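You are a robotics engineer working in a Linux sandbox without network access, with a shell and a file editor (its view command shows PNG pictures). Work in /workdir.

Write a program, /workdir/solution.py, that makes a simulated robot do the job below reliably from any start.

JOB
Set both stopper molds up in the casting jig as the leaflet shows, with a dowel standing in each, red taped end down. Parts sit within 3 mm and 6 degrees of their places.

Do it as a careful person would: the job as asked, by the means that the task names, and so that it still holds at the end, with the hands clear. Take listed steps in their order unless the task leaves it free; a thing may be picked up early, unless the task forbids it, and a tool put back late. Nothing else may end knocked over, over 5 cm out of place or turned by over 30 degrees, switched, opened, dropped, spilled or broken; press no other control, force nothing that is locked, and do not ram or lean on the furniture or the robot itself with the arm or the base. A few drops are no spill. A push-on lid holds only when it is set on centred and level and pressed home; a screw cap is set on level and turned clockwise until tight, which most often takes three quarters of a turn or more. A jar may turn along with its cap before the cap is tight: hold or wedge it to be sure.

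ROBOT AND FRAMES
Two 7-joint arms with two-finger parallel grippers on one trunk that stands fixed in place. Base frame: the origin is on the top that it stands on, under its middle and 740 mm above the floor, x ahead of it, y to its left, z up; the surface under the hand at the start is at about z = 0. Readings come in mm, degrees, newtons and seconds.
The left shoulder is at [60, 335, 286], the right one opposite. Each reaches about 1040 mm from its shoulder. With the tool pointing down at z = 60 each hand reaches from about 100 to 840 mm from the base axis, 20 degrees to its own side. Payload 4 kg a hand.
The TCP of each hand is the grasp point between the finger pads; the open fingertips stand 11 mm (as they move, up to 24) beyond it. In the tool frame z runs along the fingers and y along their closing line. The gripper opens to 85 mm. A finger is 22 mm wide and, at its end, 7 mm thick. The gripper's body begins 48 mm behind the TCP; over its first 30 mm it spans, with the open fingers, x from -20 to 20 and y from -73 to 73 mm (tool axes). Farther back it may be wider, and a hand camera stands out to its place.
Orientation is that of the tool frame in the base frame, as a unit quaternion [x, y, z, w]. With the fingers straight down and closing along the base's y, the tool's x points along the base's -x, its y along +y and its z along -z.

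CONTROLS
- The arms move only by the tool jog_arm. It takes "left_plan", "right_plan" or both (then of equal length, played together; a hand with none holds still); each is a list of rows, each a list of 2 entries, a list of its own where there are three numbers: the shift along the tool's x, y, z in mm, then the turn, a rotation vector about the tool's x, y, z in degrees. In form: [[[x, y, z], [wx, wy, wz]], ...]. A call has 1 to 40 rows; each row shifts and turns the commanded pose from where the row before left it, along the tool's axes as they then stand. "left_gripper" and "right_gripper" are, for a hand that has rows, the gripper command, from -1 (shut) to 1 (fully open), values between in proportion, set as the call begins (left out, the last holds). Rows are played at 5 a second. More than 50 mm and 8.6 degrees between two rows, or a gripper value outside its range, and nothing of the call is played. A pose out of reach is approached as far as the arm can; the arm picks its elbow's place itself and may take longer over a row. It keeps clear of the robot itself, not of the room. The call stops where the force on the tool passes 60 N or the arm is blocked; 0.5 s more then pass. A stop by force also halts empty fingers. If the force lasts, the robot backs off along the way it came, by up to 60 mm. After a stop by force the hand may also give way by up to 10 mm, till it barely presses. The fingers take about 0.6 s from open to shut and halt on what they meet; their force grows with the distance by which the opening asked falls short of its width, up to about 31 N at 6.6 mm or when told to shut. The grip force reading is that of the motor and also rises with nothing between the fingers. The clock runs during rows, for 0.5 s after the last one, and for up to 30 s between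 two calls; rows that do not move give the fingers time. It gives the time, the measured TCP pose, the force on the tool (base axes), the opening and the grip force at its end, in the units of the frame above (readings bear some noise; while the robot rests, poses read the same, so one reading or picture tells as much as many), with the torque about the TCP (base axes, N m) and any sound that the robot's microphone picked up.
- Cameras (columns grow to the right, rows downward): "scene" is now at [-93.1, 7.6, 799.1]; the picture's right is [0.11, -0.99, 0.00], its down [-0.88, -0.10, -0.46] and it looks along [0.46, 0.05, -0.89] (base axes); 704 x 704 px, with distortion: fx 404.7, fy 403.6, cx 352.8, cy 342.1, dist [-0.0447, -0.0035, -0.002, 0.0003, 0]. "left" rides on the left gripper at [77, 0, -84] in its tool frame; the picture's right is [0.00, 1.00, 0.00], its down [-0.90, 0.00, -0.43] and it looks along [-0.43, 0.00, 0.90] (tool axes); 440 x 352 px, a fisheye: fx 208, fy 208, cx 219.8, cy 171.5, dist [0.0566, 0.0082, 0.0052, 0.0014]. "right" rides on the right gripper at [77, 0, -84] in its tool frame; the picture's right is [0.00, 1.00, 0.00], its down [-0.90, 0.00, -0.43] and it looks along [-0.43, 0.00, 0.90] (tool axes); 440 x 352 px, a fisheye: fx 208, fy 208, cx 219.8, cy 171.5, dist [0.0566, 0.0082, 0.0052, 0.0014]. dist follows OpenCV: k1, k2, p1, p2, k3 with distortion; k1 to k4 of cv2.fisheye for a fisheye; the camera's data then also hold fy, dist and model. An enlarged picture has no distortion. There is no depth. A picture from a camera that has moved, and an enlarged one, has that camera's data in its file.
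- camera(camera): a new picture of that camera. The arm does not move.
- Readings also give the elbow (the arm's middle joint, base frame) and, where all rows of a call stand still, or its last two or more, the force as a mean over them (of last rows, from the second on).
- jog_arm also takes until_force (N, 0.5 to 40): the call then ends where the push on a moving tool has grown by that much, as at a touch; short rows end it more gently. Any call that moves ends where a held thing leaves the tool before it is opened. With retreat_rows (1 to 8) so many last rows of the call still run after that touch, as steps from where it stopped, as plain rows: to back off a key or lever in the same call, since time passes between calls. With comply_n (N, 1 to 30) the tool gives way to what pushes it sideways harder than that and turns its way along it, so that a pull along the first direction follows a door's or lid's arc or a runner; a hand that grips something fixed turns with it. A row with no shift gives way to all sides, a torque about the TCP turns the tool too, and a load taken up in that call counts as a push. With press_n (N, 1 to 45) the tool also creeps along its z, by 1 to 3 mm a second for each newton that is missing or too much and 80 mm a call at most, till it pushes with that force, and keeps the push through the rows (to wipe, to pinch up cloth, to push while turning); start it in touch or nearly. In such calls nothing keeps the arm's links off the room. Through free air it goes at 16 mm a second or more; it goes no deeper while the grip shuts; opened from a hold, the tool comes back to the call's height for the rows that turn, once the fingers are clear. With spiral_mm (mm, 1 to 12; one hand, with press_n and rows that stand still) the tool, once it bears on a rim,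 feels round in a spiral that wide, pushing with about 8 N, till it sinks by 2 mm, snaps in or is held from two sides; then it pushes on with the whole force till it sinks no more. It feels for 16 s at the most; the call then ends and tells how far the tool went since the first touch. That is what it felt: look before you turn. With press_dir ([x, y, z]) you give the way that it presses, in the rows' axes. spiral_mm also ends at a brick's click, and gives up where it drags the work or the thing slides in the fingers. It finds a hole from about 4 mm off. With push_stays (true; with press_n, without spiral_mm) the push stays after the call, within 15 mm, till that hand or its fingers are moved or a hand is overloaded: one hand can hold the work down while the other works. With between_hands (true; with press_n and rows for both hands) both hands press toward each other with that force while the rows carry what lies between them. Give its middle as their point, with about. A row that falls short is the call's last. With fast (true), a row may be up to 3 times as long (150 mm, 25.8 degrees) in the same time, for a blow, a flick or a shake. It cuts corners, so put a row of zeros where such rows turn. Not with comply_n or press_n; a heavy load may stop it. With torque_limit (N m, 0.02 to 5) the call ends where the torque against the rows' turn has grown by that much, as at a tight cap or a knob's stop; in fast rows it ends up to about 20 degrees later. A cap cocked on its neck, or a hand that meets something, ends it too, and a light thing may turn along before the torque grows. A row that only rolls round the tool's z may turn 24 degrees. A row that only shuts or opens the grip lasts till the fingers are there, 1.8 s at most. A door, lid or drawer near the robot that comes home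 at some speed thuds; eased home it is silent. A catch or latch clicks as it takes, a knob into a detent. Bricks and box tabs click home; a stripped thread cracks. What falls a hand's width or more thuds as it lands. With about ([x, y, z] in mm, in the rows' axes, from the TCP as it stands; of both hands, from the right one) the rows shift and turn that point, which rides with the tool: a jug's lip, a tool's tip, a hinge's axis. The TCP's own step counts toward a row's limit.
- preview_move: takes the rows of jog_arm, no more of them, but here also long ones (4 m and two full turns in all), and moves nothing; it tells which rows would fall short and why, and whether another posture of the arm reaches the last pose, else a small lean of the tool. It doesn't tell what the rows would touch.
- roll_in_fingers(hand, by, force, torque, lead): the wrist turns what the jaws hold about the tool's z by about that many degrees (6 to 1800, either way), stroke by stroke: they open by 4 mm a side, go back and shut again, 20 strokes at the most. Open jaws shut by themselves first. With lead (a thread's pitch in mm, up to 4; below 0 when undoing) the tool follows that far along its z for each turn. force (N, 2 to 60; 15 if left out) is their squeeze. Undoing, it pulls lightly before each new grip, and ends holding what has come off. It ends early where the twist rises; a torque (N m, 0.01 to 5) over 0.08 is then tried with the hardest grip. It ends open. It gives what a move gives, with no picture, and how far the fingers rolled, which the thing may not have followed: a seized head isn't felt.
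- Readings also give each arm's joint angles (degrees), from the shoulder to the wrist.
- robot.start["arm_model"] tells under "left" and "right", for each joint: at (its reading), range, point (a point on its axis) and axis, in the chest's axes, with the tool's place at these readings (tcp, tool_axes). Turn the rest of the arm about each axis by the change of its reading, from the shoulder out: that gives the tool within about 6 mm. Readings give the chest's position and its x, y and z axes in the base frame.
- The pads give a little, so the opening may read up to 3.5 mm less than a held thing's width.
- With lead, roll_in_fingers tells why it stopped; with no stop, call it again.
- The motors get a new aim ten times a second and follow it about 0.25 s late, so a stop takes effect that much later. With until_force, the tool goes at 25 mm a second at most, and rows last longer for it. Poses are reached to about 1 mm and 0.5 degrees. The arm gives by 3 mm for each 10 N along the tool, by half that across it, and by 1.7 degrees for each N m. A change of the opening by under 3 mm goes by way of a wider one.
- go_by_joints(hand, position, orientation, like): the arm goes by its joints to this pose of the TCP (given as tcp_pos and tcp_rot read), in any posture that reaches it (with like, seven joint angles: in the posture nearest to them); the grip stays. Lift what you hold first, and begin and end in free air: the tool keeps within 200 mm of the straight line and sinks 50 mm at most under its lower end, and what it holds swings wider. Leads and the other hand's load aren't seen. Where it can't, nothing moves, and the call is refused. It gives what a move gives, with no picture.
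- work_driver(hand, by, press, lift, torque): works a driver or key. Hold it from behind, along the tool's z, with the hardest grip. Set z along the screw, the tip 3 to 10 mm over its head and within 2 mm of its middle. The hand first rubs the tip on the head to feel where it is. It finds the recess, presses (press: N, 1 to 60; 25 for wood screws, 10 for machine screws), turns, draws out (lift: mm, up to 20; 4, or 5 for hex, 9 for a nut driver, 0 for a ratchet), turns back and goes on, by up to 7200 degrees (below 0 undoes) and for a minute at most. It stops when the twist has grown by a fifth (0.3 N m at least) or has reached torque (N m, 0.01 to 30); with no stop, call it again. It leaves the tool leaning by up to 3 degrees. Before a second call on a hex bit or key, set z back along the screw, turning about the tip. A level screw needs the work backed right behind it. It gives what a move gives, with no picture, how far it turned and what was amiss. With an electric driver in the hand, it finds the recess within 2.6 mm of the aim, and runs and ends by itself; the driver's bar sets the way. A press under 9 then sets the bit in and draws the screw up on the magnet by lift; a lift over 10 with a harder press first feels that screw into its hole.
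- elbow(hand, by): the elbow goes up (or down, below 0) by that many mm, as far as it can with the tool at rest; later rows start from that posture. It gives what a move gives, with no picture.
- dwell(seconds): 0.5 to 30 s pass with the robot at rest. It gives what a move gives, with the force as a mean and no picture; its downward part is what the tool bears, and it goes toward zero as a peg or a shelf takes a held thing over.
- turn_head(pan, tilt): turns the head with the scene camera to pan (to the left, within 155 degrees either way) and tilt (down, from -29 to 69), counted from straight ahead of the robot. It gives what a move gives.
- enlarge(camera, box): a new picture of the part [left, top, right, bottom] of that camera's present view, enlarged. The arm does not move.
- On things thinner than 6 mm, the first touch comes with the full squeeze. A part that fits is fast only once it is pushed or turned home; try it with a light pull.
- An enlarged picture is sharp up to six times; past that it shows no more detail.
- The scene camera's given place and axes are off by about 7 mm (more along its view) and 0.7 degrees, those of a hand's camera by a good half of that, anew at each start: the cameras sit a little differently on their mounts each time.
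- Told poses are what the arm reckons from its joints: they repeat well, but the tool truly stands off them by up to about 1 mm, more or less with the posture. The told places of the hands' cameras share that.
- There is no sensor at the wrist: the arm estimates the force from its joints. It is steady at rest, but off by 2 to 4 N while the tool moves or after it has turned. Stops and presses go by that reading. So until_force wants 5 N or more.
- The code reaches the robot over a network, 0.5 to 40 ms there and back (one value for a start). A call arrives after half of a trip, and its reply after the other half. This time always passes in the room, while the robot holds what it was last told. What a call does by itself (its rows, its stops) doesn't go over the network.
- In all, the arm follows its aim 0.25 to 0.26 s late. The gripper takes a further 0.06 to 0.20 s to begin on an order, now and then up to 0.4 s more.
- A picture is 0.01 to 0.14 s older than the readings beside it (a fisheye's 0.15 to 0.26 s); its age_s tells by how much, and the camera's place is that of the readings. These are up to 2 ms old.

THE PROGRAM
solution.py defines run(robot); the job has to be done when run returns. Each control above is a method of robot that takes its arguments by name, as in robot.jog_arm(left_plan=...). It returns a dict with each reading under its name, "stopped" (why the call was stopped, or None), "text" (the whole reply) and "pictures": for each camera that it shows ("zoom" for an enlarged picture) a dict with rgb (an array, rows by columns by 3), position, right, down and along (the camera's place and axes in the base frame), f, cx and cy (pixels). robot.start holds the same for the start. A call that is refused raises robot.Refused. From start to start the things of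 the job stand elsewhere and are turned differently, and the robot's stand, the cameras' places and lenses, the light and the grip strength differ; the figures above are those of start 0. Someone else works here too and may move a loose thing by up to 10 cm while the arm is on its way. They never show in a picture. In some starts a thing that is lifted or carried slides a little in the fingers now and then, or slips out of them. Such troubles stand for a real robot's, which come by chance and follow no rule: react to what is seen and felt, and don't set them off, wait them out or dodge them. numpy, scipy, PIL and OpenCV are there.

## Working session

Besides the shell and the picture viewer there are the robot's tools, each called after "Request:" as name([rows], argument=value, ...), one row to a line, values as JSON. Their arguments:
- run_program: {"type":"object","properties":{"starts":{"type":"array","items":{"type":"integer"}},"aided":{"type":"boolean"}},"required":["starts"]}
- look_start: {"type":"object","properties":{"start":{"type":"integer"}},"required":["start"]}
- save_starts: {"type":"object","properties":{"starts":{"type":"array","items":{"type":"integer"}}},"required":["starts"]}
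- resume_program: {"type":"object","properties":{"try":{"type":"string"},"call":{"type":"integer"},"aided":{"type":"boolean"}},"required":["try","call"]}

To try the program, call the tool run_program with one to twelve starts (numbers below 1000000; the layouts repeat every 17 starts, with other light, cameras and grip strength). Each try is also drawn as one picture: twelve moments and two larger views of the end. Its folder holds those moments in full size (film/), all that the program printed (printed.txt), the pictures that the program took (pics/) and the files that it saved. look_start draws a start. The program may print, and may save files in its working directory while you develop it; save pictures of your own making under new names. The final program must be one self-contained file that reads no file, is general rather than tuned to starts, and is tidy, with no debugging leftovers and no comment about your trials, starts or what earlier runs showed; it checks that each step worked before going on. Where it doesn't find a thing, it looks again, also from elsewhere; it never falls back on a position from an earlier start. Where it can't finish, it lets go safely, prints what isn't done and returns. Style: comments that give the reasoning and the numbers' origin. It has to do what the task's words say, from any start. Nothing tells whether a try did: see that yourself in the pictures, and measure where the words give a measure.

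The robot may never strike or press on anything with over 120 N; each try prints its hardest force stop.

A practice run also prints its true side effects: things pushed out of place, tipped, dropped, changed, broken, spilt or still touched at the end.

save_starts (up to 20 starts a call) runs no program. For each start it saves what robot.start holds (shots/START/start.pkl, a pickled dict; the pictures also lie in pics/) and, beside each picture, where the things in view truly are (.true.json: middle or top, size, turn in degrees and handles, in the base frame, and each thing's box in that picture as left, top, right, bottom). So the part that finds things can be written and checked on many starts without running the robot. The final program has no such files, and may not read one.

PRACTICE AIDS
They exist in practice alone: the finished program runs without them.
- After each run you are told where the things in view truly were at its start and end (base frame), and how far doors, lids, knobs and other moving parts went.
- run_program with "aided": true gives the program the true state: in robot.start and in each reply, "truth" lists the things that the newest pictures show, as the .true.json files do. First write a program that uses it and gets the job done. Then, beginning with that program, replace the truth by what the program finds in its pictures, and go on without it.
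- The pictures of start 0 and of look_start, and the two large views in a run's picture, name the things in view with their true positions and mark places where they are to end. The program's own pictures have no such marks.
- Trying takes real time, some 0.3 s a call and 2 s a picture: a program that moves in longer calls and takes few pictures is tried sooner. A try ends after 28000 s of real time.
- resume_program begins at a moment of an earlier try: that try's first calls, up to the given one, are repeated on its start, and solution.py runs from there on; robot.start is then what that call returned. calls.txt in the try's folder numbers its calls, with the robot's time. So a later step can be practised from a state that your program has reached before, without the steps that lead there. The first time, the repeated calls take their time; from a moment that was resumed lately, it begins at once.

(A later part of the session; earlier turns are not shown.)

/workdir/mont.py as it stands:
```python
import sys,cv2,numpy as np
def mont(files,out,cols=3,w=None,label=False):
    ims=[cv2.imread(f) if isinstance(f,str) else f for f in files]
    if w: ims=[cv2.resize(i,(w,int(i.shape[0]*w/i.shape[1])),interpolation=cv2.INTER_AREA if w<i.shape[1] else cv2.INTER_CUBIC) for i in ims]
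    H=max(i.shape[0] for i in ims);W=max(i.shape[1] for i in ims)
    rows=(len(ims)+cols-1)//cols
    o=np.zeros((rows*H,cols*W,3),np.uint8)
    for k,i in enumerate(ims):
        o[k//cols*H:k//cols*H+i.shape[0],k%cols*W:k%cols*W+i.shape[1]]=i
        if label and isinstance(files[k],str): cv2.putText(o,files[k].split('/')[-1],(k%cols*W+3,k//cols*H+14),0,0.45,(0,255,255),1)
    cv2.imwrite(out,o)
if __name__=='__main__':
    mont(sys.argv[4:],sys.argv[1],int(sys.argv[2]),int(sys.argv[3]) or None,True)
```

```bash
cd /workdir && cat src/45_find.py
```

```text
# ---------------------------------------------------------------------------
# Finding things in pictures.
# ---------------------------------------------------------------------------

DOUBTFUL = 0.3      # the most that a pixel counts for when something else may have given it its colour

# How far a thing may be from where it is thought to be (3 shifts, 3 turns).
LYING_FLAT = (5, 5, 0.7, 0.2, 0.2, 5)
ANYHOW = (3, 3, 2, 2, 2, 3)
# What is left of a camera's error after calibration; the arms are true to about 1 mm.
CAMERA_ERROR = (1, 1, 1, 0.25, 0.25, 0.3)


def colour_evidence(view, colour, others):
    """For each pixel, from 1 (a thing of that colour shows here) to -1 (none can be here)."""
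    def showing(colours, margin):
        return grown(view.mask([t for t in others + view.robot if t.shape.colour in colours]), margin)

    evidence = 2 * view.likeness(colour) - 1
    if colour in WOODS:
        distinct = cv2.GaussianBlur(view.hue_within(*WOODS[colour]).clip(-1, 1), (0, 0), 1.2)
        # A dowel is made of pine, and does not stand out from it.
        on_wood = distinct * (colour != "dowel")
        evidence = np.minimum(evidence, np.where(showing(WOODS, 2), on_wood, distinct.clip(DOUBTFUL)))
    # The leaflets show all the parts' colours.
    evidence = np.where(showing(["paper"], 2), evidence.clip(None, DOUBTFUL), evidence)
    # What lies behind a known thing is not ruled out, only less likely than what can be seen.
    evidence = np.where(showing(COLOURS, 0), evidence.clip(-0.2), evidence)
    taken = [colour, None] + ["dowel"] * (colour in ("red", "walnut"))
    return np.where(showing(taken, 1), -0.1, evidence).astype(np.float32)


def patches(view, shape, mask):
    """The patches in the mask that may be of the shape, the largest first: (pixels, centre, radius)."""
    count, labels, stats, centres = cv2.connectedComponentsWithStats(mask.astype(np.uint8))
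    spots = view.at_height(np.nan_to_num(centres), 0)
    areas = stats[:, cv2.CC_STAT_AREA] * (norm(spots - view.eye, axis=1) / view.f) ** 2
    # Most of a thing may be hidden: a third of its smallest face is enough to look into.
    least = max(np.prod(np.sort(shape.size)[:2]) / 3, 100)
    for k in sorted(range(1, count), key=lambda k: -areas[k]):
        if areas[k] > least and (shape is LEAFLET or WORK_AREA.distance(spots[k]) < 0):
            yield labels == k, centres[k], stats[k, 2:4].max() / 2


@functools.lru_cache(maxsize=None)
def attitudes(shape):
    """Each way of resting at each heading, in steps that move the ends by a third of the width.

    Only a part may have fallen over, and a leaflet faces the robot.
    """
    step = np.clip(np.degrees(0.66 * np.median(shape.size) / shape.size.max()), 2, 9)
    found = []
    for rest in shape.rests if shape in PARTS else shape.rests[:1]:
        same_again = sum(np.allclose((rest @ s)[2, :3], rest[2, :3]) for s in shape.symmetries)
        found += [turn(z=yaw) @ rest for yaw in np.arange(0, 360 / same_again, step)]
    return [T for T in found if shape is not LEAFLET or T[0, 1] > 0.5]


def match_outlines(view, shape, poses, evidence, uv, reach):
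    """Slides each pose over what lies within `reach` pixels of uv: (score, thing), the best first.

    Picture and outline are both cast on the table from the camera's place, since there an
    outline keeps its form when the thing is shifted.
    """
    eye, spot, cell = view.eye, view.at_height(uv, 0), np.median(shape.size) / 14
    pixels_per_cell = cell * view.f / norm(spot - eye)

    def cast(points, z=0.0):
        return eye + (points - eye) * (eye[2] - z) / np.maximum(eye[2] - points[..., 2:], eye[2] / 3)

    def over(point, T):
        return Thing(shape, shift(*cast(point, carry(T, shape.middle)[2])[:2]) @ T)

    half = int(max(np.abs(cast(over(spot, T).points) - spot).max() for T in poses) / cell) + 2
    room = int(reach / pixels_per_cell) + half // 2
    steps = np.arange(-half - room, half + room + 1) * cell
    grid = carry(inverse(view.pose), spot + np.dstack(np.meshgrid(steps, steps, [0])))
    window = sample(cv2.GaussianBlur(evidence, (0, 0), 0.4 * pixels_per_cell), view.pixels(grid))
    window[~view.shows(grid)] = -0.1
    found = []
    for T in poses:
        # Drawn twice as large and then halved, the outline gets soft edges.
        stamp, there = np.zeros((4 * half + 2,) * 2, np.float32), over(spot, T).pose
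        for solid in shape.solids:
            outline = 2 * ((cast(carry(there, solid.points)) - spot)[:, :2] / cell + half) + 0.5
            cv2.fillConvexPoly(stamp, cv2.convexHull((outline * 16).astype(np.int32)), 1, shift=4)
        stamp = cv2.resize(stamp, None, fx=0.5, fy=0.5, interpolation=cv2.INTER_AREA)
        _, score, _, at = cv2.minMaxLoc(cv2.matchTemplate(window, stamp, cv2.TM_CCORR))
        found.append((score, over(spot + cell * np.r_[np.array(at) - room, 0], T)))
    return sorted(found, key=lambda entry: -entry[0])


def mismatch(thing, other):
    """Distance and angle between two poses of one shape, at their least over its symmetries."""
    if isinstance(thing.shape, Rod):
        angle = np.degrees(np.arccos(np.clip(thing.pose[:3, 2] @ other.pose[:3, 2], -1, 1)))
    else:
        angle = min(apart(thing.pose @ s, other.pose)[1] for s in thing.shape.symmetries)
    return norm(thing.middle - other.middle), angle


def aligned(thing, like):
    """Of the poses that are all the same for the thing's shape, the one most like the other thing's."""
    return min((thing.pose @ s for s in thing.shape.symmetries), key=lambda T: apart(T, like.pose)[1])


def near(thing, other, mm, degrees):
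    return thing.shape is other.shape and bool(np.all(np.less(mismatch(thing, other), (mm, degrees))))


def guess(view, shape, others):
    """For each patch of the shape's colour that nothing known explains, the poses that might.

    The patch that the shape fits best comes first.
    """
    evidence = colour_evidence(view, shape.colour, others)
    poses, found = attitudes(shape), []
    unexplained = evidence > 0.5
    # Enough rounds for four parts of one colour, and for a dozen patches that only resemble it.
    for _ in range(16):
        patch, uv, radius = next(patches(view, shape, unexplained), [None] * 3)
        if patch is None:
            break
        best = match_outlines(view, shape, poses[::2], evidence, uv, radius)[0][1]
        # Perspective changes across the picture, so the match is made again round the first find.
        uv = view.pixels(carry(inverse(view.pose), best.middle))
        matches = match_outlines(view, shape, poses, evidence, uv, 0)
        covered = view.mask([matches[0][1]]) > 0
        score = evidence[covered].sum()
        # A mean of 0.2 says that three fifths of the outline are filled with the colour.
        if score < 0.2 * covered.sum() or not unexplained[covered].any():
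            unexplained &= ~patch
            continue
        distinct = [matches[0][1]]
        for other_score, thing in matches:
            if other_score > 0.8 * matches[0][0] and all(mismatch(thing, d)[1] > 20 for d in distinct[:10]):
                distinct.append(thing)
        # Colour just outside the outline speaks for some larger thing.
        spilt = (unexplained & grown(covered, 4) & ~grown(covered, 1)).sum()
        found.append(((score - 2 * spilt) / covered.sum(), distinct[:10]))
        evidence[covered] = evidence[covered].clip(None, 0)
        unexplained &= ~grown(covered, 2)
    return [things for _, things in sorted(found, key=lambda entry: -entry[0])]


def guess_anyhow(views, shape, spot, others):
    """Poses near the spot, leaning any way, in which the shape lies within its colour in all the views.

    Many poses drawn by chance climb uphill, and the worse half is dropped again and again.
    """
    rng = np.random.default_rng(0)
    model = shape.cloud[rng.choice(len(shape.cloud), 90)] - shape.middle
    if shape is DOWEL:
        model = corners([0], [0], np.linspace(0, DOWEL_LENGTH, 60)) - shape.middle
    taped = ((model[:, 2] + shape.middle[2] < TAPE_LENGTH) & (shape is DOWEL)).astype(int)
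    sharp = [np.dstack([colour_evidence(view, c, others) for c in (shape.colour, "red")]) for view in views]

    def lookup(maps, points, layer):
        found = []
        for view, evidence in zip(views, maps):
            local = carry(inverse(view.pose), points)
            u, v = np.moveaxis(view.pixels(local).round().clip(0, view.size - 1).astype(int), -1, 0)
            found.append(np.where(view.shows(local), evidence[v, u, layer], -0.1))
        return np.mean(found, axis=0)

    # Each pose begins with one of its points at a place that has the colour in most views.
    grid = spot * [1, 1, 0] + corners(range(-150, 151, 4), range(-150, 151, 4), range(2, 160, 4))
    votes = lookup(sharp, grid, taped.max())
    if votes.max() < 0.4:
        return []
    seeds, count = grid[votes > 0.7 * votes.max()], 3200
    turns = Rotation.random(count, rng).as_matrix()
    anchors = rng.choice(model[taped == taped.max()], count)
    middles = rng.choice(seeds, count) - np.einsum("nij,nj->ni", turns, anchors)

    # The lines of sight through such places have to pass through the box that holds the shape.
    eyes = np.repeat([view.eye for view in views], 30, axis=0)
    rays = unit(rng.choice(seeds, len(eyes)) - eyes)

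    def merit(maps, turns, middles):
        points = middles[:, None] + model @ turns.transpose(0, 2, 1)
        pace = 1 / (rays @ turns + 1e-9)
        midway, half = (middles[:, None] - eyes) @ turns * pace, np.abs(pace) * shape.size / 2
        missed = ((midway - half).max(2) - (midway + half).min(2)).clip(0, 15) / 15
        sunk = -(points[..., 2].min(1) + 1).clip(None, 0)
        return lookup(maps, points, taped).mean(1) - missed.mean(1) - 0.05 * sunk

    for stride in np.geomspace(7, 1, 6):
        maps = [cv2.GaussianBlur(evidence, (0, 0), 0.5 * stride * view.f / norm(spot - view.eye))
                for view, evidence in zip(views, sharp)]
        merits = merit(maps, turns, middles)
        for _ in range(30):
            steps = rng.normal(size=(2, len(turns), 3)) * stride * rng.random((2, len(turns), 1))
            tried = (turns @ Rotation.from_rotvec(steps[0] * 2 / (shape.size.sum() - shape.size)).as_matrix(),
                     middles + steps[1])
            gain = merit(maps, *tried) - merits
            turns[gain > 0], middles[gain > 0] = tried[0][gain > 0], tried[1][gain > 0]
            merits += gain.clip(0)
        better = np.argsort(-merits)[:len(merits) // 2]
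        turns, middles = turns[better], middles[better]
    distinct = []
    for R, middle in zip(turns, middles):
        thing = Thing(shape, pose(middle, R) @ shift(*-shape.middle))
        if not any(near(thing, other, 5, 12) for other in distinct):
            distinct.append(thing)
    return distinct[:10]


def look_alikes(thing):
    """The thing turned by quarter turns in each way that leaves its outline much the same."""
    shape, found = thing.shape, [thing]
    for R in Rotation.create_group("O").as_matrix():
        other = Thing(shape, thing.pose @ pose(shape.middle, R) @ shift(*-shape.middle))
        if np.all(np.abs(R) @ shape.size < 1.65 * shape.size) and not any(near(other, f, 1, 1) for f in found):
            found.append(other)
    return found[1:]


@dataclass
class Sighting:
    """A thing as fitted to pictures.  In plain view a right fit has a quality and a filling of over
    0.9, and a chance fit a quality of about a third; the three verdicts lie evenly between."""
    thing: Thing
    quality: float      # 0 to 1: how much of its outline lies on edges
    filled: float       # 0 to 1: how much of what should show of it has its colour
    evidence: float
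    scene: list         # (view, the thing as that camera sees it, what may hide it)
    mistakable: bool = False    # whether it would look much the same some other way round

    @property
    def merit(self):
        """Evidence alone would favour a wrong pose that shows more edges than the right one."""
        return max(self.evidence, 0) * self.quality ** 2 * self.filled

    @property
    def likely(self):
        """Enough for a thing that is expected there: seen at a slant, faces mirror other colours."""
        return self.quality > 0.55 and self.filled > 0.6

    @property
    def good(self):
        """Enough to reach for it."""
        return self.quality > 0.68 and self.filled > 0.76

    @property
    def sure(self):
        """Enough for a thing that was not expected there, from one picture alone."""
        return self.quality > 0.8 and self.filled > 0.85 and not self.mistakable


def best_of(sightings):
    return max(sightings, key=lambda sighting: sighting.merit)


def best_three(sightings):
    return sorted(sightings, key=lambda sighting: -sighting.merit)[:3]


def points_in_view(view, thing, others):
    """Those of the points spread over the thing that lie in the picture and behind nothing else."""
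    points = carry(thing.pose, thing.shape.cloud)
    points = points[view.shows(carry(inverse(view.pose), points))]
    return points[~hidden(view.eye, points, in_front(view, thing, others), 0.3)]


def shows_most(view, thing, others, share=0.6):
    return len(points_in_view(view, thing, others)) > share * len(thing.shape.cloud)


def filled(scene):
    """How much of what should show of the thing has its colour, in the view where that is most.

    A dowel that shows no red where its tape should be gets no more than 0.7.
    """
    shares, taped = [], [np.ones(2)]
    for view, thing, others in scene:
        points = points_in_view(view, thing, others)
        u, v = view.pixels(carry(inverse(view.pose), points)).round().astype(int).T
        inner = cv2.erode(view.mask([thing]), None)[v, u] > 0
        shares.append((view.likeness(thing.shape.colour)[v, u][inner] > 0.4).sum() / (inner.sum() + 2))
        if thing.shape is DOWEL:
            tape = np.abs(carry(inverse(thing.pose), points)[:, 2] - TAPE_LENGTH / 2) < TAPE_LENGTH / 2 - 4
            # Next to wood the tape turns orange, but stays 10 degrees redder than the dowel.
            taped.append(view.hue_within(-40, 25)[v, u][inner & tape] > 0)
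    return float(min(max(shares), 0.7 + 0.5 * np.concatenate(taped).mean()))


def explained(scene):
    """How much of the edges that show on the thing are edges of its shape."""
    # Twenty pixels are granted beforehand, so that a few stray ones do not decide.
    met = [np.ones(20)]
    for view, thing, others in scene:
        uv = np.argwhere(view.edges & grown(view.mask([thing]), 2))[:, ::-1]
        eye = view.eye
        uv = uv[~hidden(eye, eye + view.rays(uv) * norm(thing.middle - eye), in_front(view, thing, others), 1)]
        points, _ = visible_samples(view, thing, others, spacing=2)
        drawn = view.pixels(carry(inverse(view.pose) @ thing.pose, points))
        met.append(cKDTree(drawn).query(uv)[0] < 3)
    return np.concatenate(met).mean()


def refine(views, thing, others, spread, reach, anchors=()):
    """Fits the thing to the pictures; spread is how far it may be off, reach how far to look for edges.

    Each camera is a little off in its own way.  Anchors, things whose poses are known and which
    show in the same pictures, take that error out.
    """
    with_errors = len(views) > 1 or len(anchors) > 0
    centre = shift(*thing.middle)

    def scene(x):
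        entries = []
        for view, error in zip(views, x[6:].reshape(-1, 6) if with_errors else [np.zeros(6)]):
            E = centre @ nudge(error) @ inverse(centre)
            shown = [Thing(t.shape, E @ t.pose) for t in (thing.moved(x[:6]), *anchors)]
            entries += [(view, t, others + [s for s in shown if s is not t]) for t in shown]
        return entries

    fit = fit_edges(scene, np.r_[spread, CAMERA_ERROR * len(views) * with_errors], np.geomspace(reach, 0.6, 3))
    own = slice(None, None, 1 + len(anchors))
    fitted = scene(fit.x)[own]
    # A near view has no more say than any other that shows a fair piece of the outline.
    say = 40 / np.maximum(fit.outline[own], 40)
    quality = say @ fit.met[own] / max(say @ fit.outline[own], 20)
    return Sighting(thing.moved(fit.x[:6]), quality, filled(fitted), fit.evidence[own].sum(), fitted)
```

```bash
cd /workdir && cat exp/sim.py; cat exp/show.py | head -40; python exp/show.py 420 3 runs/040_start56:481 486 490 2>&1 | tail -2; ls exp
```

```text
# offline Job from a saved view
exec(open('/workdir/exp/dev.py').read())
exec(open('/workdir/exp/log.py').read().split('_LOG =')[0]+'def _fmt'+open('/workdir/exp/log.py').read().split('def _fmt')[1].split('def log')[0])
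def log(*a): print(*map(_fmt,a))
class Fake:
    class Refused(Exception): pass
    def __init__(s,st): s.start=pickle.load(open(f'/workdir/shots/{st%17}/start.pkl','rb'))
def set_arm(a,T,gap=85):
    q=a.linkage.postures(T)[0];r=dict(a.reply);s=a.side
    r.update({s+'_tcp_pos':T[:3,3],s+'_tcp_rot':Rotation.from_matrix(T[:3,:3]).as_quat(),s+'_finger_gap':gap,s+'_joint angles':q,s+'_elbow':a.linkage.frames(q)[0][:3,3]})
    a.note(r);a.aim=a.tcp;a.opening=gap
def job_of(st,things):
    job=Job(Fake(st));t=job.table
    t.jig=[x for x in things if x.shape is JIG][0];t.rack=next((x for x in things if x.shape is RACK),None)
    t.fixed+=[x for x in things if x.shape not in GRIPS and x.shape not in (TRUNK,STAND)]+[Thing(STAND,x.pose) for x in things if x.shape is LEAFLET]
    t.off_limits=[Thing(s,t.jig.pose) for s in SURROUNDINGS]
    for x in things:
        if x.shape in GRIPS: t.add(x)
    for a in job.arms: set_arm(a,a.rest)
    return job
def job_at(r,n):
    v=loadv(r,n);return job_of(int(rundir(r).split('start')[-1]),v.things)
def job_true(st):
    th=json.load(open(f'/workdir/shots/{st%17}/pics/000_scene.true.json'))['things']
    L=[Thing(LEAFLET,shift(*t['centre'][:2])@turn(z=t['yaw'])@shift(y=-75)) for t in th if t['name']=='leaflet']
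    T=truth(st);j=T[-2].pose
    return job_of(st,T+L+[Thing(LEAFLET,shift(j[0,3]+185,j[1,3]-632)@turn(z=-90))])
def rebalance(v):
    t=carry(inverse(v.pose),corners(range(100,500,8),range(-450,450,8),[0]));t=t[v.shows(t)]
    Camera.balance(v.camera,sample(v.rgb,v.pixels(t)[None])[0]);return v
# usage: show.py tile cols start:n start:n-m n ...   (suffix r = raw, no overlay; the start carries over)
exec(open('/workdir/exp/dev.py').read())
tile,cols=int(sys.argv[1]),int(sys.argv[2]);ims=[];ns=[]
for a in sys.argv[3:]:
    if ':' in a: r,a=a.split(':')
    have=sorted(int(f.split('/v')[-1][:-4]) for f in glob.glob(rundir(r)+'/v*.pkl'))
    raw=a.endswith('r');a=a.rstrip('r')
    if '-' in a: lo,hi=map(int,a.split('-'));ns+=[(r,n,raw) for n in have if lo<=n<=hi]
    else: ns.append((r,min(have,key=lambda n:abs(n-int(a))),raw))
for r,n,raw in ns:
    v=loadv(r,n);al=v.things+v.hands;im=cv2.resize(overlay(v,[] if raw else al,al,gain=1.4),(tile,tile),interpolation=cv2.INTER_AREA if tile<v.size[0] else cv2.INTER_CUBIC)
    cv2.putText(im,f'{r}:{n} {v.camera.name}',(4,16),0,.55,(0,255,255),1);ims.append(im)
while len(ims)%cols: ims.append(ims[0]*0)
cv2.imwrite('/tmp/a.png',np.vstack([np.hstack(ims[i:i+cols]) for i in range(0,len(ims),cols)]))
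                       ~~~^^^^^^^^^^^^^^^^^^^^^^^^^^^^^^^^^
ValueError: min() iterable argument is empty
base.py
c2.py
chroma.py
dev.py
drag1.py
e1.py
e2.py
elb.py
elb2.py
ends.py
f1.py
g1.py
g2.py
g3.py
grip.py
like.py
log.py
m1.py
m2.py
m3.py
m4.py
m5.py
m6.py
mkresume.py
resume.py
sab.py
show.py
sim.py
sol_022.py
stage.py
t_any.py
t_fill.py
t_hand.py
t_leaf.py
t_leaf0.py
t_mc.py
t_plan.py
```

View /tmp/a.png

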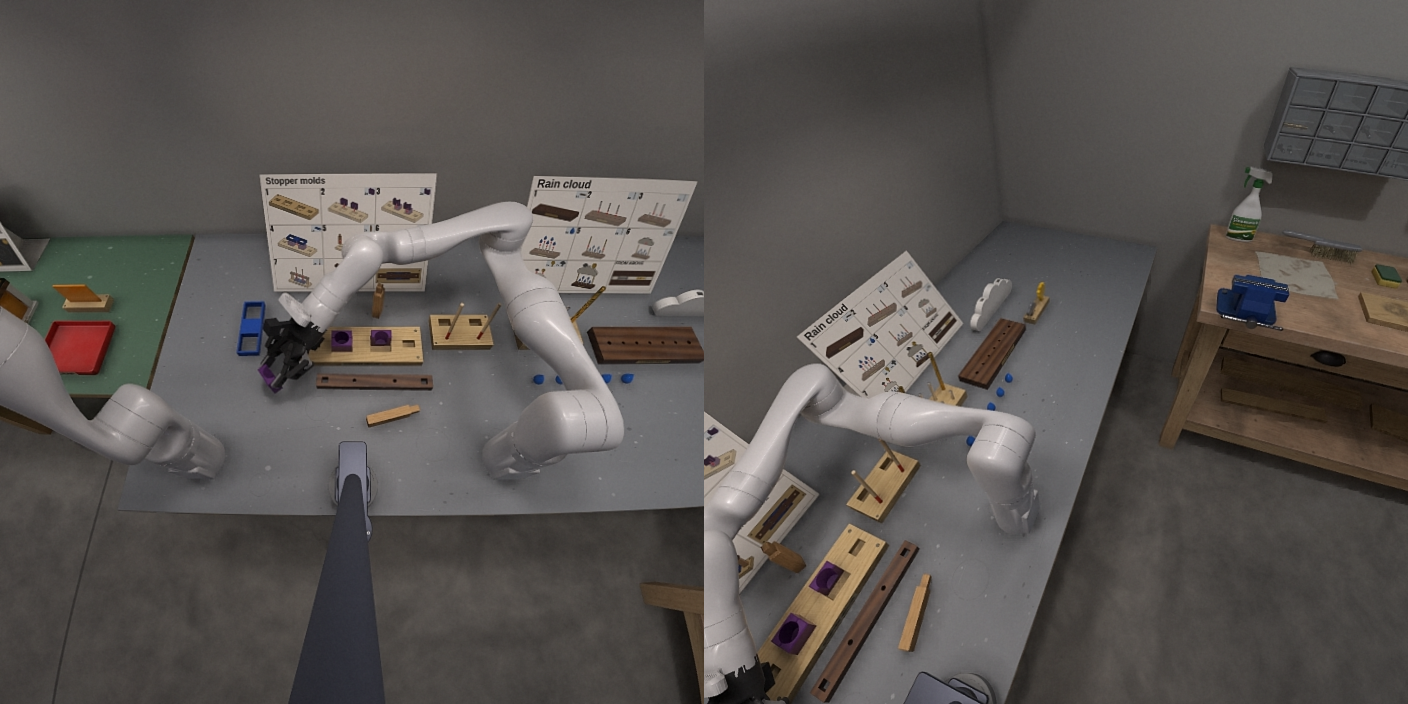

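```bash
cd /workdir && grep -n "def rundir" -A3 exp/dev.py; cat exp/t_any.py; python exp/show.py 420 3 56:481 486 490 2>&1 | tail -2
```

```text
29:def rundir(r):
30-    return sorted(glob.glob(f'/workdir/runs/*_start{r}'))[-1] if '_' not in str(r) else f'/workdir/runs/{r}'
31-def loadv(r,n):
32-    d=pickle.load(open(f'{rundir(r)}/v{n}.pkl','rb'));d['rgb']=cv2.imdecode(d['rgb'],1);c=Cam(d['grey']);c.told=d['told'];c.correction=d['correction'];c.name=d['name']
# usage: t_any.py rundir:n ... replays find_anyhow (n = last view); or 'all'
exec(open('/workdir/exp/sim.py').read())
import re,os
def replay(r,n):
    d=rundir(r);ns=sorted(k for k in (int(f.split('/v')[-1][:-4]) for f in glob.glob(d+'/v*.pkl')) if k<=n)
    views=[]
    for k in ns[::-1]:
        views.insert(0,loadv(r,k))
        if views[0].camera.name=='scene': break
    m=[m for m in (re.match(r'\d+s #(\d+) > inspect ([a-z ]+) \[(\S+) (\S+) (\S+)\]',l) for l in open(d+'/log.txt')) if m and int(m[1])<k][-1]
    job=job_at(r,n);t0=time.time();c=len(job.table.things());print(r,n,end=' ')
    job.eyes.find_anyhow(views,BYNAME[m[2]],np.array([float(m[k]) for k in(3,4,5)]));print('   added',len(job.table.things())-c,f'{time.time()-t0:.0f}s',flush=True)
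    return job,views
for a in sys.argv[1:]: r,n=a.split(':');replay(r,int(n))
```

View /tmp/a.png

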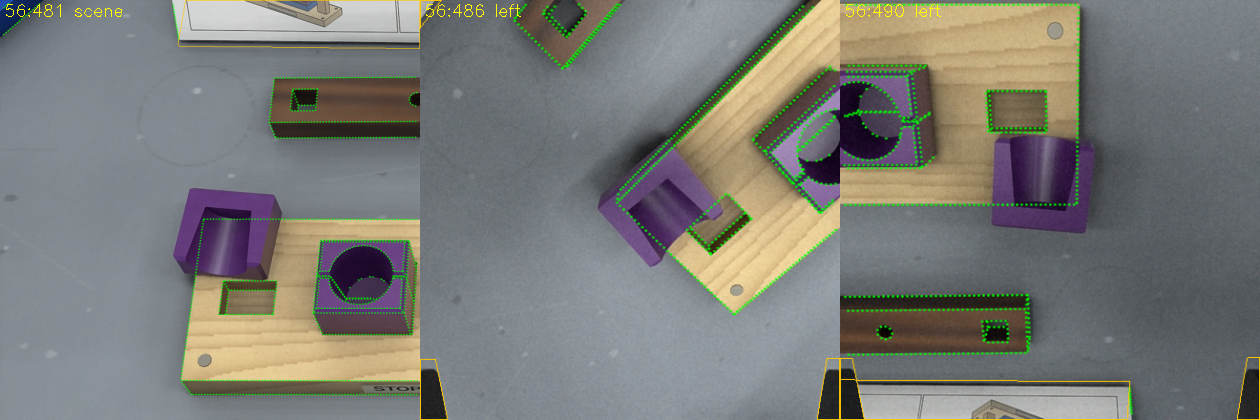

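```bash
cd /workdir && grep "anyhow" runs/0{26,27,28,29,30,33,34,35,39,40}_*/log.txt | sed 's/runs.//; s/.log.txt//' | awk '{print}' | cut -c1-140 | grep -v "up \[-\?0 -\?0 -\?1\]" | awk '{ $1=substr($1,1,index($1,":")-1); $3=""; print}' | cut -c1-125
```

```text
026_start14 #297  <mold half [273.5 128.1 33.9] yaw -90.0 up [0 -0.02 1]> q0.79 f0.83 e172
026_start14 #324  <mold half [274.1 128.1 34.2] yaw -89.9 up [-0 0.01 1]> q0.81 f0.85 e175
026_start14 #358  <mold half [274.2 128.2 34.0] yaw -89.9 up [-0 0.01 1]> q0.84 f0.84 e178
026_start14 #385  <mold half [273.8 128.0 34.4] yaw -89.8 up [-0 0.01 1]> q0.84 f0.88 e193
026_start14 #412  <mold half [274.2 128.2 34.2] yaw -89.9 up [-0 0.01 1]> q0.81 f0.83 e182
026_start14 #440  <mold half [273.8 128.0 34.8] yaw -89.8 up [0 0.01 1]> q0.81 f0.90 e194
026_start14 #470  <mold half [274.1 128.2 34.2] yaw -89.9 up [-0 0.01 1]> q0.78 f0.84 e171
026_start14 #498  <mold half [273.2 127.9 33.9] yaw -89.9 up [0 -0.02 1]> q0.82 f0.90 e192
026_start14 #540  <mold half [273.6 128.2 33.9] yaw -89.9 up [-0 -0.02 1]> q0.83 f0.84 e182
026_start14 #571  <mold half [273.6 128.1 33.8] yaw -89.9 up [-0 -0.02 1]> q0.76 f0.84 e166
026_start16 #329  <mold half [324.4 -67.6 33.6] yaw -90.3 up [0.01 -0.01 1]> q0.85 f0.84 e180
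026_start2 #230  <mold half [323.1 27.7 34.5] yaw -89.9 up [0.01 -0.01 1]> q0.89 f0.86 e214
026_start2 #305  <mold half [323.1 27.7 34.5] yaw -89.9 up [0.01 -0.01 1]> q0.88 f0.89 e210
026_start2 #482  <mold half [346.2 25.9 32.7] yaw 6.8 up [-1 0.06 -0.01]> q0.53 f0.87 e57
026_start2 #493  <bridge bar [290.0 -9.53 54.9] yaw -129.5 up [-0.29 -0.32 -0.9]> q0.96 f1.00 e539
026_start2 #536  <mold half [334.8 29.5 40.5] yaw 89.6 up [0 -0.99 -0.12]> q0.95 f0.98 e189
026_start3 #195  <mold half [306.8 86.1 48.1] yaw -161.7 up [1 0.01 -0]> q0.83 f0.96 e158
028_start14 #246  <collar [353.6 110.1 23.0] yaw -89.9 up [0 0.56 -0.83]> q0.97 f1.00 e676
028_start3 #329  <bridge bar [226.8 -1.08 36.0] yaw 169.1 up [-0.19 0.85 0.48]> q0.92 f0.98 e285
028_start3 #352  <bridge bar [226.7 -1.11 36.0] yaw 169.1 up [-0.2 0.85 0.49]> q0.91 f0.98 e268
028_start3 #388  <bridge bar [366.0 -755.0 17.06] yaw 90.1 up [0.02 0.45 0.9]> q0.70 f1.00 e103
028_start6 #126  <mold half [314.3 36.2 49.4] yaw -178.7 up [-1 0.03 0.07]> q0.86 f0.94 e223
028_start6 #295  <collar [423.1 149.1 20.8] yaw -4.1 up [0 -0.48 0.88]> q0.98 f1.00 e679
028_start6 #368  <upright [416.6 -113.6 25.9] yaw 106.4 up [0.08 -0.97 0.25]> q0.95 f1.00 e323
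028_start6 #580  <dowel [214.8 -311.7 3.94] yaw -49.9 up [1 0 0]> q0.89 f0.99 e184
028_start7 #92  <mold half [405.6 82.4 23.1] yaw 87.0 up [-0 0.76 -0.66]> q0.90 f0.99 e282
028_start7 #528  <bridge bar [264.6 -76.4 50.4] yaw -157.1 up [-0.28 -0.1 -0.95]> q0.98 f1.00 e540
028_start7 #641  <dowel [360.8 -347.5 31.8] yaw 88.1 up [1 -0 0.02]> q0.89 f0.99 e219
029_start52 #331  <upright [224.9 -23.0 50.8] yaw -177.7 up [0.96 -0.06 0.25]> q0.95 f1.00 e351
029_start52 #387  <upright [224.8 -23.0 50.8] yaw -177.7 up [0.97 -0.06 0.25]> q0.98 f1.00 e365
029_start52 #457  <bridge bar [279.2 -0.62 71.5] yaw -114.5 up [-0 1 0]> q0.95 f1.00 e460
029_start55 #253  <collar [394.2 81.6 31.6] yaw -7.9 up [-0.27 0.03 -0.96]> q0.99 f0.95 e717
029_start55 #293  <collar [347.8 -20.2 49.0] yaw -89.6 up [-0 -0.66 0.75]> q0.99 f1.00 e598
029_start55 #434  <upright [349.6 -95.4 72.0] yaw 90.0 up [-0.81 -0 0.59]> q0.96 f1.00 e378
029_start56 #271  <collar [361.5 233.3 19.76] yaw 47.8 up [0 0.4 -0.92]> q1.00 f1.00 e774
029_start56 #307  <collar [333.3 183.9 31.9] yaw 2.8 up [-0.04 0 1]> q0.93 f0.98 e683
029_start61 #367  <collar [421.0 98.7 21.0] yaw -58.7 up [-0 -0.48 0.88]> q1.00 f1.00 e743
029_start61 #441  <upright [198.1 64.2 23.7] yaw -66.2 up [0.06 0.96 -0.26]> q0.95 f0.99 e349
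029_start61 #638  <dowel [349.9 -271.0 99.0] yaw 90.2 up [0.44 -0 0.9]> q0.98 f0.99 e187
029_start61 #649  <dowel [336.6 -506.3 3.94] yaw 44.6 up [1 0 0]> q0.72 f0.71 e136
029_start61 #660  <dowel [349.9 -271.1 99.1] yaw 89.9 up [0.44 -0 0.9]> q0.98 f0.99 e206
029_start61 #693  <dowel [350.1 -271.2 99.5] yaw 90.1 up [0.44 -0 0.9]> q0.97 f0.99 e216
029_start61 #714  <dowel [350.0 -270.6 98.7] yaw 90.2 up [0.44 0 0.9]> q0.99 f0.99 e178
029_start61 #725  <dowel [336.9 -508.6 3.94] yaw 44.7 up [1 0 0]> q0.70 f0.71 e126
029_start61 #789  <dowel [136.4 -294.4 3.94] yaw 44.7 up [1 0 0]> q0.99 f0.99 e206
029_start61 #809  <dowel [136.3 -294.0 3.94] yaw 44.6 up [1 0 0]> q0.89 f0.99 e178
029_start63 #161  <mold half [430.2 37.0 21.0] yaw -177.9 up [0.02 0.78 -0.62]> q0.65 f0.97 e84
029_start63 #172  <mold half [420.8 34.2 29.6] yaw 2.5 up [-0.96 0 -0.29]> q0.44 f1.00 e26
029_start63 #231  <mold half [416.0 21.6 11.02] yaw 166.1 up [0 1 -0]> q0.97 f1.00 e329
029_start63 #394  <collar [368.1 59.5 25.3] yaw -130.8 up [0.15 -0.17 0.97]> q0.95 f1.00 e658
029_start63 #703  <dowel [227.8 -269.7 15.87] yaw -142.7 up [0.99 -0 -0.17]> q1.00 f0.99 e233
029_start66 #469  <dowel [296.1 -283.1 3.94] yaw -46.1 up [1 0 0]> q0.92 f0.97 e119
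030_start8 #1079  <upright [471.6 90.2 54.4] yaw 160.3 up [-0.09 -0.34 0.94]> q0.41 f0.78 e-5
030_start8 #1127  <upright [462.5 89.9 64.0] yaw -21.3 up [0.16 -0.34 -0.93]> q0.47 f0.73 e22
030_start8 #1184  <upright [466.2 91.3 55.8] yaw 157.4 up [-0.23 -0.34 0.91]> q0.36 f0.81 e-20
030_start8 #1331  <upright [320.7 492.9 34.3] yaw -86.8 up [0.93 -0.38 -0.02]> q0.39 f0.47 e24
030_start8 #1509  <upright [353.3 -286.7 20.7] yaw 0.6 up [0.07 -1 0.03]> q0.79 f0.99 e159
034_start8 #15  <upright [520.0 81.9 13.77] yaw 71.5 up [-0.09 1 0.03]> q0.94 f1.00 e241
035_start14 #119  <collar [214.6 380.7 20.5] yaw -139.2 up [-0 0.45 0.89]> q1.00 f1.00 e719
035_start14 #157  <collar [220.8 393.7 19.75] yaw -129.0 up [0 -0.4 -0.92]> q1.00 f1.00 e765
040_start112 #127  <mold half [337.4 -192.3 36.6] yaw -12.6 up [0.02 1 0.05]> q0.88 f0.98 e293
040_start112 #772  <dowel [470.0 29.8 3.94] yaw -107.3 up [1 0 0]> q0.80 f0.98 e139
040_start56 #89  <mold half [270.8 213.1 37.6] yaw 74.1 up [-0.54 0.82 0.2]> q0.65 f0.99 e93
040_start56 #100  <mold half [267.1 213.3 32.0] yaw -119.8 up [0.97 0.12 0.22]> q0.57 f0.99 e27
040_start56 #138  <mold half [269.9 211.2 45.8] yaw 9.5 up [-0.69 0.68 -0.24]> q0.58 f1.00 e58
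040_start56 #282  <mold half [267.4 212.2 43.7] yaw -108.3 up [0.54 0.81 -0.23]> q0.55 f0.97 e81
040_start56 #324  <mold half [273.4 211.8 27.5] yaw -94.5 up [-0.06 0.6 -0.8]> q0.65 f0.99 e80
040_start56 #425  <mold half [267.3 213.0 40.9] yaw -104.8 up [0.55 0.82 -0.17]> q0.56 f0.98 e84
040_start56 #490  <mold half [272.8 212.0 28.6] yaw -94.0 up [-0.08 0.6 -0.8]> q0.64 f0.99 e75
040_start61 #126  <mold half [323.2 33.7 39.1] yaw -76.5 up [0.03 -0.86 -0.51]> q0.72 f0.97 e91
040_start61 #352  <mold half [311.5 49.6 34.1] yaw -98.9 up [-0.13 -0.74 -0.66]> q0.66 f0.98 e66
040_start61 #495  <mold half [308.9 63.8 36.9] yaw -100.4 up [-0.14 -0.79 -0.59]> q0.69 f0.95 e102
040_start61 #652  <mold half [310.4 80.3 40.7] yaw -98.7 up [-0.14 -0.78 0.61]> q0.62 f0.97 e67
040_start61 #783  <mold half [306.8 84.2 39.2] yaw 82.1 up [0.01 -0.81 -0.59]> q0.73 f0.97 e83
040_start61 #950  <mold half [306.6 89.7 36.6] yaw 86.2 up [-0 -1 0]> q0.90 f0.99 e269
040_start66 #90  <mold half [265.6 -92.9 24.6] yaw 84.3 up [0 -0.73 -0.69]> q0.91 f0.99 e260
040_start66 #400  <mold half [410.4 89.8 11.23] yaw 0.4 up [0 -1 -0]> q0.93 f0.99 e245
040_start66 #779  <dowel [253.9 -451.6 3.94] yaw 5.1 up [1 0 0]> q0.75 f0.99 e123
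```

```bash
cd /workdir && cat src/40_fit.py; grep -n "HALF" src/25_kit.py | head; sed -n '/^def mold_half/,/^$/p' src/25_kit.py; sed -n '/^class Shape/,/^class Rod/p' src/20_shape.py
```

```text
# ---------------------------------------------------------------------------
# Fitting shapes to the edges in pictures.
# ---------------------------------------------------------------------------

def in_front(view, thing, others):
    """What may hide some of the thing, of the others and the robot, judged by the balls that hold them."""
    others = others + view.robot

    def ball(t):
        way, radius = t.middle - view.eye, norm(t.shape.size) / 2
        return unit(way), norm(way), radius, np.arcsin(radius / norm(way)) if radius < norm(way) else np.pi

    way, far, radius, angle = ball(thing)
    return [other for other, (w, f, r, a) in zip(others, map(ball, others))
            if f - r < far + radius and np.arccos(np.clip(w @ way, -1, 1)) < a + angle]


def hidden(eye, points, others, grow):
    """Whether any of the others, grown by so much, stands between each point and the eye."""
    found = np.zeros(len(points), bool)
    for other in others:
        B = inverse(other.pose)
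        found |= other.shape.hides(carry(B, points), carry(B, eye), grow)
    return found


def visible_samples(view, thing, others, spacing):
    """Points (in the thing's frame) `spacing` pixels apart on its edges in view, and their directions."""
    T = inverse(view.pose) @ thing.pose
    eye = inverse(T)[:3, 3]
    edges = thing.shape.edges_seen_from(eye)
    edges = edges[(carry(T, edges)[..., 2] > 10).all(1)]
    ends = view.pixels(carry(T, edges))
    lengths = norm(ends[:, 1] - ends[:, 0], axis=1)
    along = np.arange(spacing / 2, lengths.sum(), spacing)
    index = np.searchsorted(np.cumsum(lengths), along)
    back = (np.cumsum(lengths)[index] - along) / lengths[index]
    ways = edges[index, 1] - edges[index, 0]
    points = edges[index, 1] - back[:, None] * ways
    keep = view.shows(carry(T, points), border=4)
    # An edge lies on its own shape, which is shrunk a little for the test; other things are grown,
    # since their places are less sure and their own edges would mislead.
    keep[keep] = ~thing.shape.hides(points[keep], eye, -0.15)
    keep[keep] = ~hidden(view.eye, carry(thing.pose, points[keep]), in_front(view, thing, others), 0.3)
    return points[keep], unit(ways[keep])


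class EdgeSearch:
    """For each sample on a thing's edges: the picture's edges that lie across it, and their merit."""

    KEPT = 6        # edges for each sample: its own, and those of chamfers, shadows and neighbours
    MOST = 500      # samples for one thing: more would only cost time

    def __init__(self, view, thing, others, reach_mm):
        self.view, self.to_camera = view, inverse(view.pose)
        points, ways = visible_samples(view, thing, others, spacing=5)
        self.count = min(len(points), self.MOST)
        some = np.linspace(0, len(points) - 1, self.count).astype(int)
        self.points, self.weight = points[some], len(points) / max(self.count, 1)
        T = self.to_camera @ thing.pose
        self.uv = view.pixels(carry(T, self.points))
        tangent = unit(view.pixels(carry(T, self.points + 0.1 * ways[some])) - self.uv)
        self.normal = tangent[:, ::-1] * [1, -1]
        self.scale = view.f / carry(T, self.points)[:, 2]
        self.offsets, self.merits = np.zeros((2, self.count, self.KEPT))
        self.outline, self.distinct = np.zeros((2, self.count), bool)
        if self.count:
            reach = int(np.clip(reach_mm * np.median(self.scale), 4, 90)) + 3
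            self._scan(thing, tangent, np.arange(-reach, reach + 1.0))

    def _scan(self, thing, tangent, steps):
        # Each line across an edge is the mean of seven side by side, which evens out the grain.
        lines = self.uv[:, None] + steps[:, None] * self.normal[:, None]
        strips = [lines + k * tangent[:, None] for k in range(-3, 4)]
        tone = np.mean([sample(self.view.rgb, s) for s in strips], axis=0)
        own = np.mean([sample(self.view.likeness(thing.shape.colour), s) for s in strips[1::2]], axis=0)
        slope = norm(ndimage.gaussian_filter1d(tone, 0.9, axis=1, order=1), axis=2)
        before, after = np.roll(slope, 1, 1), np.roll(slope, -1, 1)
        # Set against the brightness, an edge in shadow counts nearly as much as one in light.
        # Grain reaches about 0.01 on that scale; edges that are far stronger all count the same.
        strength = slope / (tone.mean(2) + 40)
        merit = strength ** 2 / (strength ** 2 + 0.03 ** 2) * ((slope >= before) & (slope > after))
        merit[:, :3] = merit[:, -3:] = 0
        mask = self.view.mask([thing]).astype(np.float32)
        inside = sample(mask, self.uv + np.multiply.outer([-1.5, 1.5, -3.5, 3.5], self.normal)) > 0.5
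        self.outline = inside[0] != inside[1]
        # An edge just within the outline, as that of a chamfer, is lost in the outline's blur.
        self.distinct = self.outline | inside.all(0)
        merit *= self.distinct[:, None]
        # The thing's colour has to lie on the side where the thing is, and rather not on the other.
        for covered, k in zip(inside, (3, -3)):
            beside = np.roll(own, k, 1)
            merit *= np.where(covered[:, None], 0.15 + 0.85 * beside, 1 - 0.6 * beside)
        # A parabola through three slopes places the edge between pixels.
        fraction = (0.5 * (after - before) / np.maximum(2 * slope - before - after, 1e-9)).clip(-1, 1)
        best = np.argsort(-merit, axis=1)[:, :self.KEPT]
        self.offsets = np.take_along_axis(steps + fraction, best, 1)
        self.merits = np.take_along_axis(merit, best, 1)

    def displacement(self, thing):
        """By how many pixels each sample moves across its edge when the thing takes that pose."""
        uv = self.view.pixels(carry(self.to_camera @ thing.pose, self.points))
        return ((uv - self.uv) * self.normal).sum(1)


@dataclass
class Fit:
    x: np.ndarray           # the parameters found
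    # For each thing in each view:
    outline: np.ndarray     # the number of samples on its outline,
    met: np.ndarray         # how many of these lie on an edge,
    evidence: np.ndarray    # and how many of all its samples do, less what chance alone would give


def fit_edges(scene, spread, reaches, tries=24):
    """Finds the parameters x for which scene(x) matches the pictures best.

    scene(x) lists (view, thing, things that may hide it).  spread is how far each parameter is
    likely to be from 0.  The search narrows over `reaches` (mm across an edge).
    """
    # Some edges do not show, so a sample without one still has this merit.  In a busy picture
    # about a third of the samples meet some edge wherever they lie.
    no_edge, by_chance = 0.15, 0.35
    spread = np.asarray(spread, float)
    x = np.zeros(len(spread))
    for stage, reach in enumerate(reaches):
        searches = [EdgeSearch(*entry, reach) for entry in scene(x)]
        if not sum(s.count for s in searches):
            return Fit(x, *np.zeros((3, len(searches))))
        # Pixels across each edge for one spread of each parameter.
        J = np.transpose([np.concatenate([s.displacement(entry[1])
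                                          for s, entry in zip(searches, scene(x + 0.01 * step))]) / 0.01
                          for step in np.diag(spread)])
        offsets, merits, scale = (np.concatenate([getattr(s, key) for s in searches])
                                  for key in ("offsets", "merits", "scale"))
        # Several beginnings, so that an edge does not settle for its neighbour.
        u = np.random.default_rng(0).normal(size=(1 if stage else tries, len(x)))
        u[0] = 0
        # At first all edges within reach pull on a sample, in the end only the nearest.
        for share in np.geomspace(0.3, 0.02, 9):
            blur = np.maximum(share * reach * scale, 0.7)
            for _ in range(2):
                misses = offsets - (u @ J.T)[..., None]
                pull = merits * np.exp(-0.5 * (misses / blur[:, None]) ** 2)
                total = pull.sum(2)
                # Neighbouring samples share their errors: four of them count as one.
                trust = 0.25 / ((total + no_edge) * blur ** 2)
                normal = (J.T * (trust * total)[:, None]) @ J + np.eye(len(x))
                gradient = (trust * (pull * misses).sum(2)) @ J - (u + x / spread)
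                u += np.linalg.solve(normal, gradient[..., None])[..., 0]
        best = np.argmax(0.25 * np.log(total + no_edge).sum(1) - 0.5 * ((u + x / spread) ** 2).sum(1))
        x = x + u[best] * spread
    # An edge is met within the picture's blur (1.5 pixels), or twice the error of the measured sizes.
    met = ((np.abs(misses[best]) < np.maximum(1.5, 0.4 * scale)[:, None]) * (merits / 0.3).clip(0, 1)).max(1)
    pieces = zip(searches, np.split(met, np.cumsum([s.count for s in searches])[:-1]))
    return Fit(x, *np.transpose([(s.outline.sum(), m[s.outline].sum(), s.weight * (m[s.distinct] - by_chance).sum())
                                 for s, m in pieces]))


4:HALF_TOP, HALF_FLOOR = 46.0, 12.0       # heights of a mold half, and of the floor of its hollow
9:HALF_TURNS = ((0, 0, 180), (180, 0, 0), (0, 180, 0))
14:    foot, neck = (ring(span(49.8), span(21.8), z) for z in (1, HALF_TOP - 2))
15:    sole, top = ring(span(47), span(19), 0), ring(span(46), span(18), HALF_TOP)
16:    mouth = arc(17.8, HALF_TOP, y=11, angles=np.linspace(186.5, 353.5, 13))
17:    floor = arc(13.5, HALF_FLOOR, y=10.9, angles=np.linspace(180, 360, 13))
18:    lips = arc(17.5, HALF_TOP - 2, y=10.9, angles=[180, 360])
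27:    base = Solid(np.r_[sole, foot, ring(span(49.8), span(21.8), HALF_FLOOR)])
36:                 tube(*body) + tube(*tenon), HALF_TURNS[:1])
52:HALF, UPRIGHT, DOWEL, LEAFLET = mold_half(), upright(), dowel(), leaflet()
def mold_half():
    """A block with chamfers round its top and underside, and half a cone cut out of its +y face."""
    foot, neck = (ring(span(49.8), span(21.8), z) for z in (1, HALF_TOP - 2))
    sole, top = ring(span(47), span(19), 0), ring(span(46), span(18), HALF_TOP)
    mouth = arc(17.8, HALF_TOP, y=11, angles=np.linspace(186.5, 353.5, 13))
    floor = arc(13.5, HALF_FLOOR, y=10.9, angles=np.linspace(180, 360, 13))
    lips = arc(17.5, HALF_TOP - 2, y=10.9, angles=[180, 360])
    round_back = [3, 0, 1, 2]
    edges = (tube(sole, foot) + list(zip(foot, neck)) + list(zip(neck, top)) + loop(floor)
             + chain(np.r_[floor[:1], lips[:1], neck[round_back], lips[1:], floor[-1:]])
             + loop(np.r_[top[round_back], mouth[::-1]]))
    # The wall is cut into convex wedges, each from a piece of the cone to the nearest corners.
    wedges = (([0, 2], [3, 0]), ([2, 4], [0]), ([4, 6], [0]), ([6], [0, 1]),
              ([6, 8], [1]), ([8, 10], [1]), ([10, 12], [1, 2]))
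    solids = [Solid(np.r_[mouth[a], floor[a], foot[c], neck[c], top[c]]) for a, c in wedges]
    base = Solid(np.r_[sole, foot, ring(span(49.8), span(21.8), HALF_FLOOR)])
    return Shape("mold half", "purple", solids + [base], edges)

class Shape:
    """Convex solids for hiding and touching, and the edges that a camera can see."""

    def __init__(self, name, colour, solids, edges, alike=()):
        self.name, self.colour, self.solids = name, colour, solids
        self.edges = np.array(edges, float)
        self.points = np.vstack([s.points for s in solids])
        self.size = np.ptp(self.points, axis=0)
        self.middle = self.points.min(0) + self.size / 2
        # The turns about its middle after which the shape is the same as before.
        self.symmetries = [np.eye(4)] + [shift(*self.middle) @ turn(*v) @ shift(*-self.middle)
                                         for v in alike]

    def edges_seen_from(self, eye):
        return self.edges

    def solids_seen_from(self, eye):
        """A hand's camera does not see its own housing."""
        return [s for s in self.solids if s.distance(eye) > 8]

    def hides(self, points, eye, grow):
        return np.any([s.hides(points, eye, grow) for s in self.solids_seen_from(eye)], axis=0)

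    def cloud(self):
        """Points at most 5 mm apart all over the shape, for checks of clearance."""
        found = []
        for solid in self.solids:
            spans = zip(solid.points.min(0), solid.points.max(0))
            grid = corners(*[np.linspace(a, b, int((b - a) / 5) + 2) for a, b in spans])
            depth = solid.distance(grid)
            found += [grid[(depth < 0.1) & (depth > -3)], solid.points]
        found = np.vstack(found)
        return found[np.unique((found / 2.5).round(), axis=0, return_index=True)[1]]

    def rests(self):
        """The different ways in which it can lie on a level top, with its middle over the origin.

        The first is the right way up.  Nothing stays standing that is over 7 times as high as wide.
        """
        found = []
        for v in ((0, 0), (90, 0), (-90, 0), (0, 90), (0, -90), (180, 0)):
            size = np.abs(carry(turn(*v), self.size))
            known = [(other @ s)[2, :3] for other in found for s in self.symmetries]
            if size[2] < 7 * size[:2].min() and not any(np.allclose(turn(*v)[2, :3], k) for k in known):
                found.append(shift(z=size[2] / 2) @ turn(*v) @ shift(*-self.middle))
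        return found


class Rod(Shape):
```

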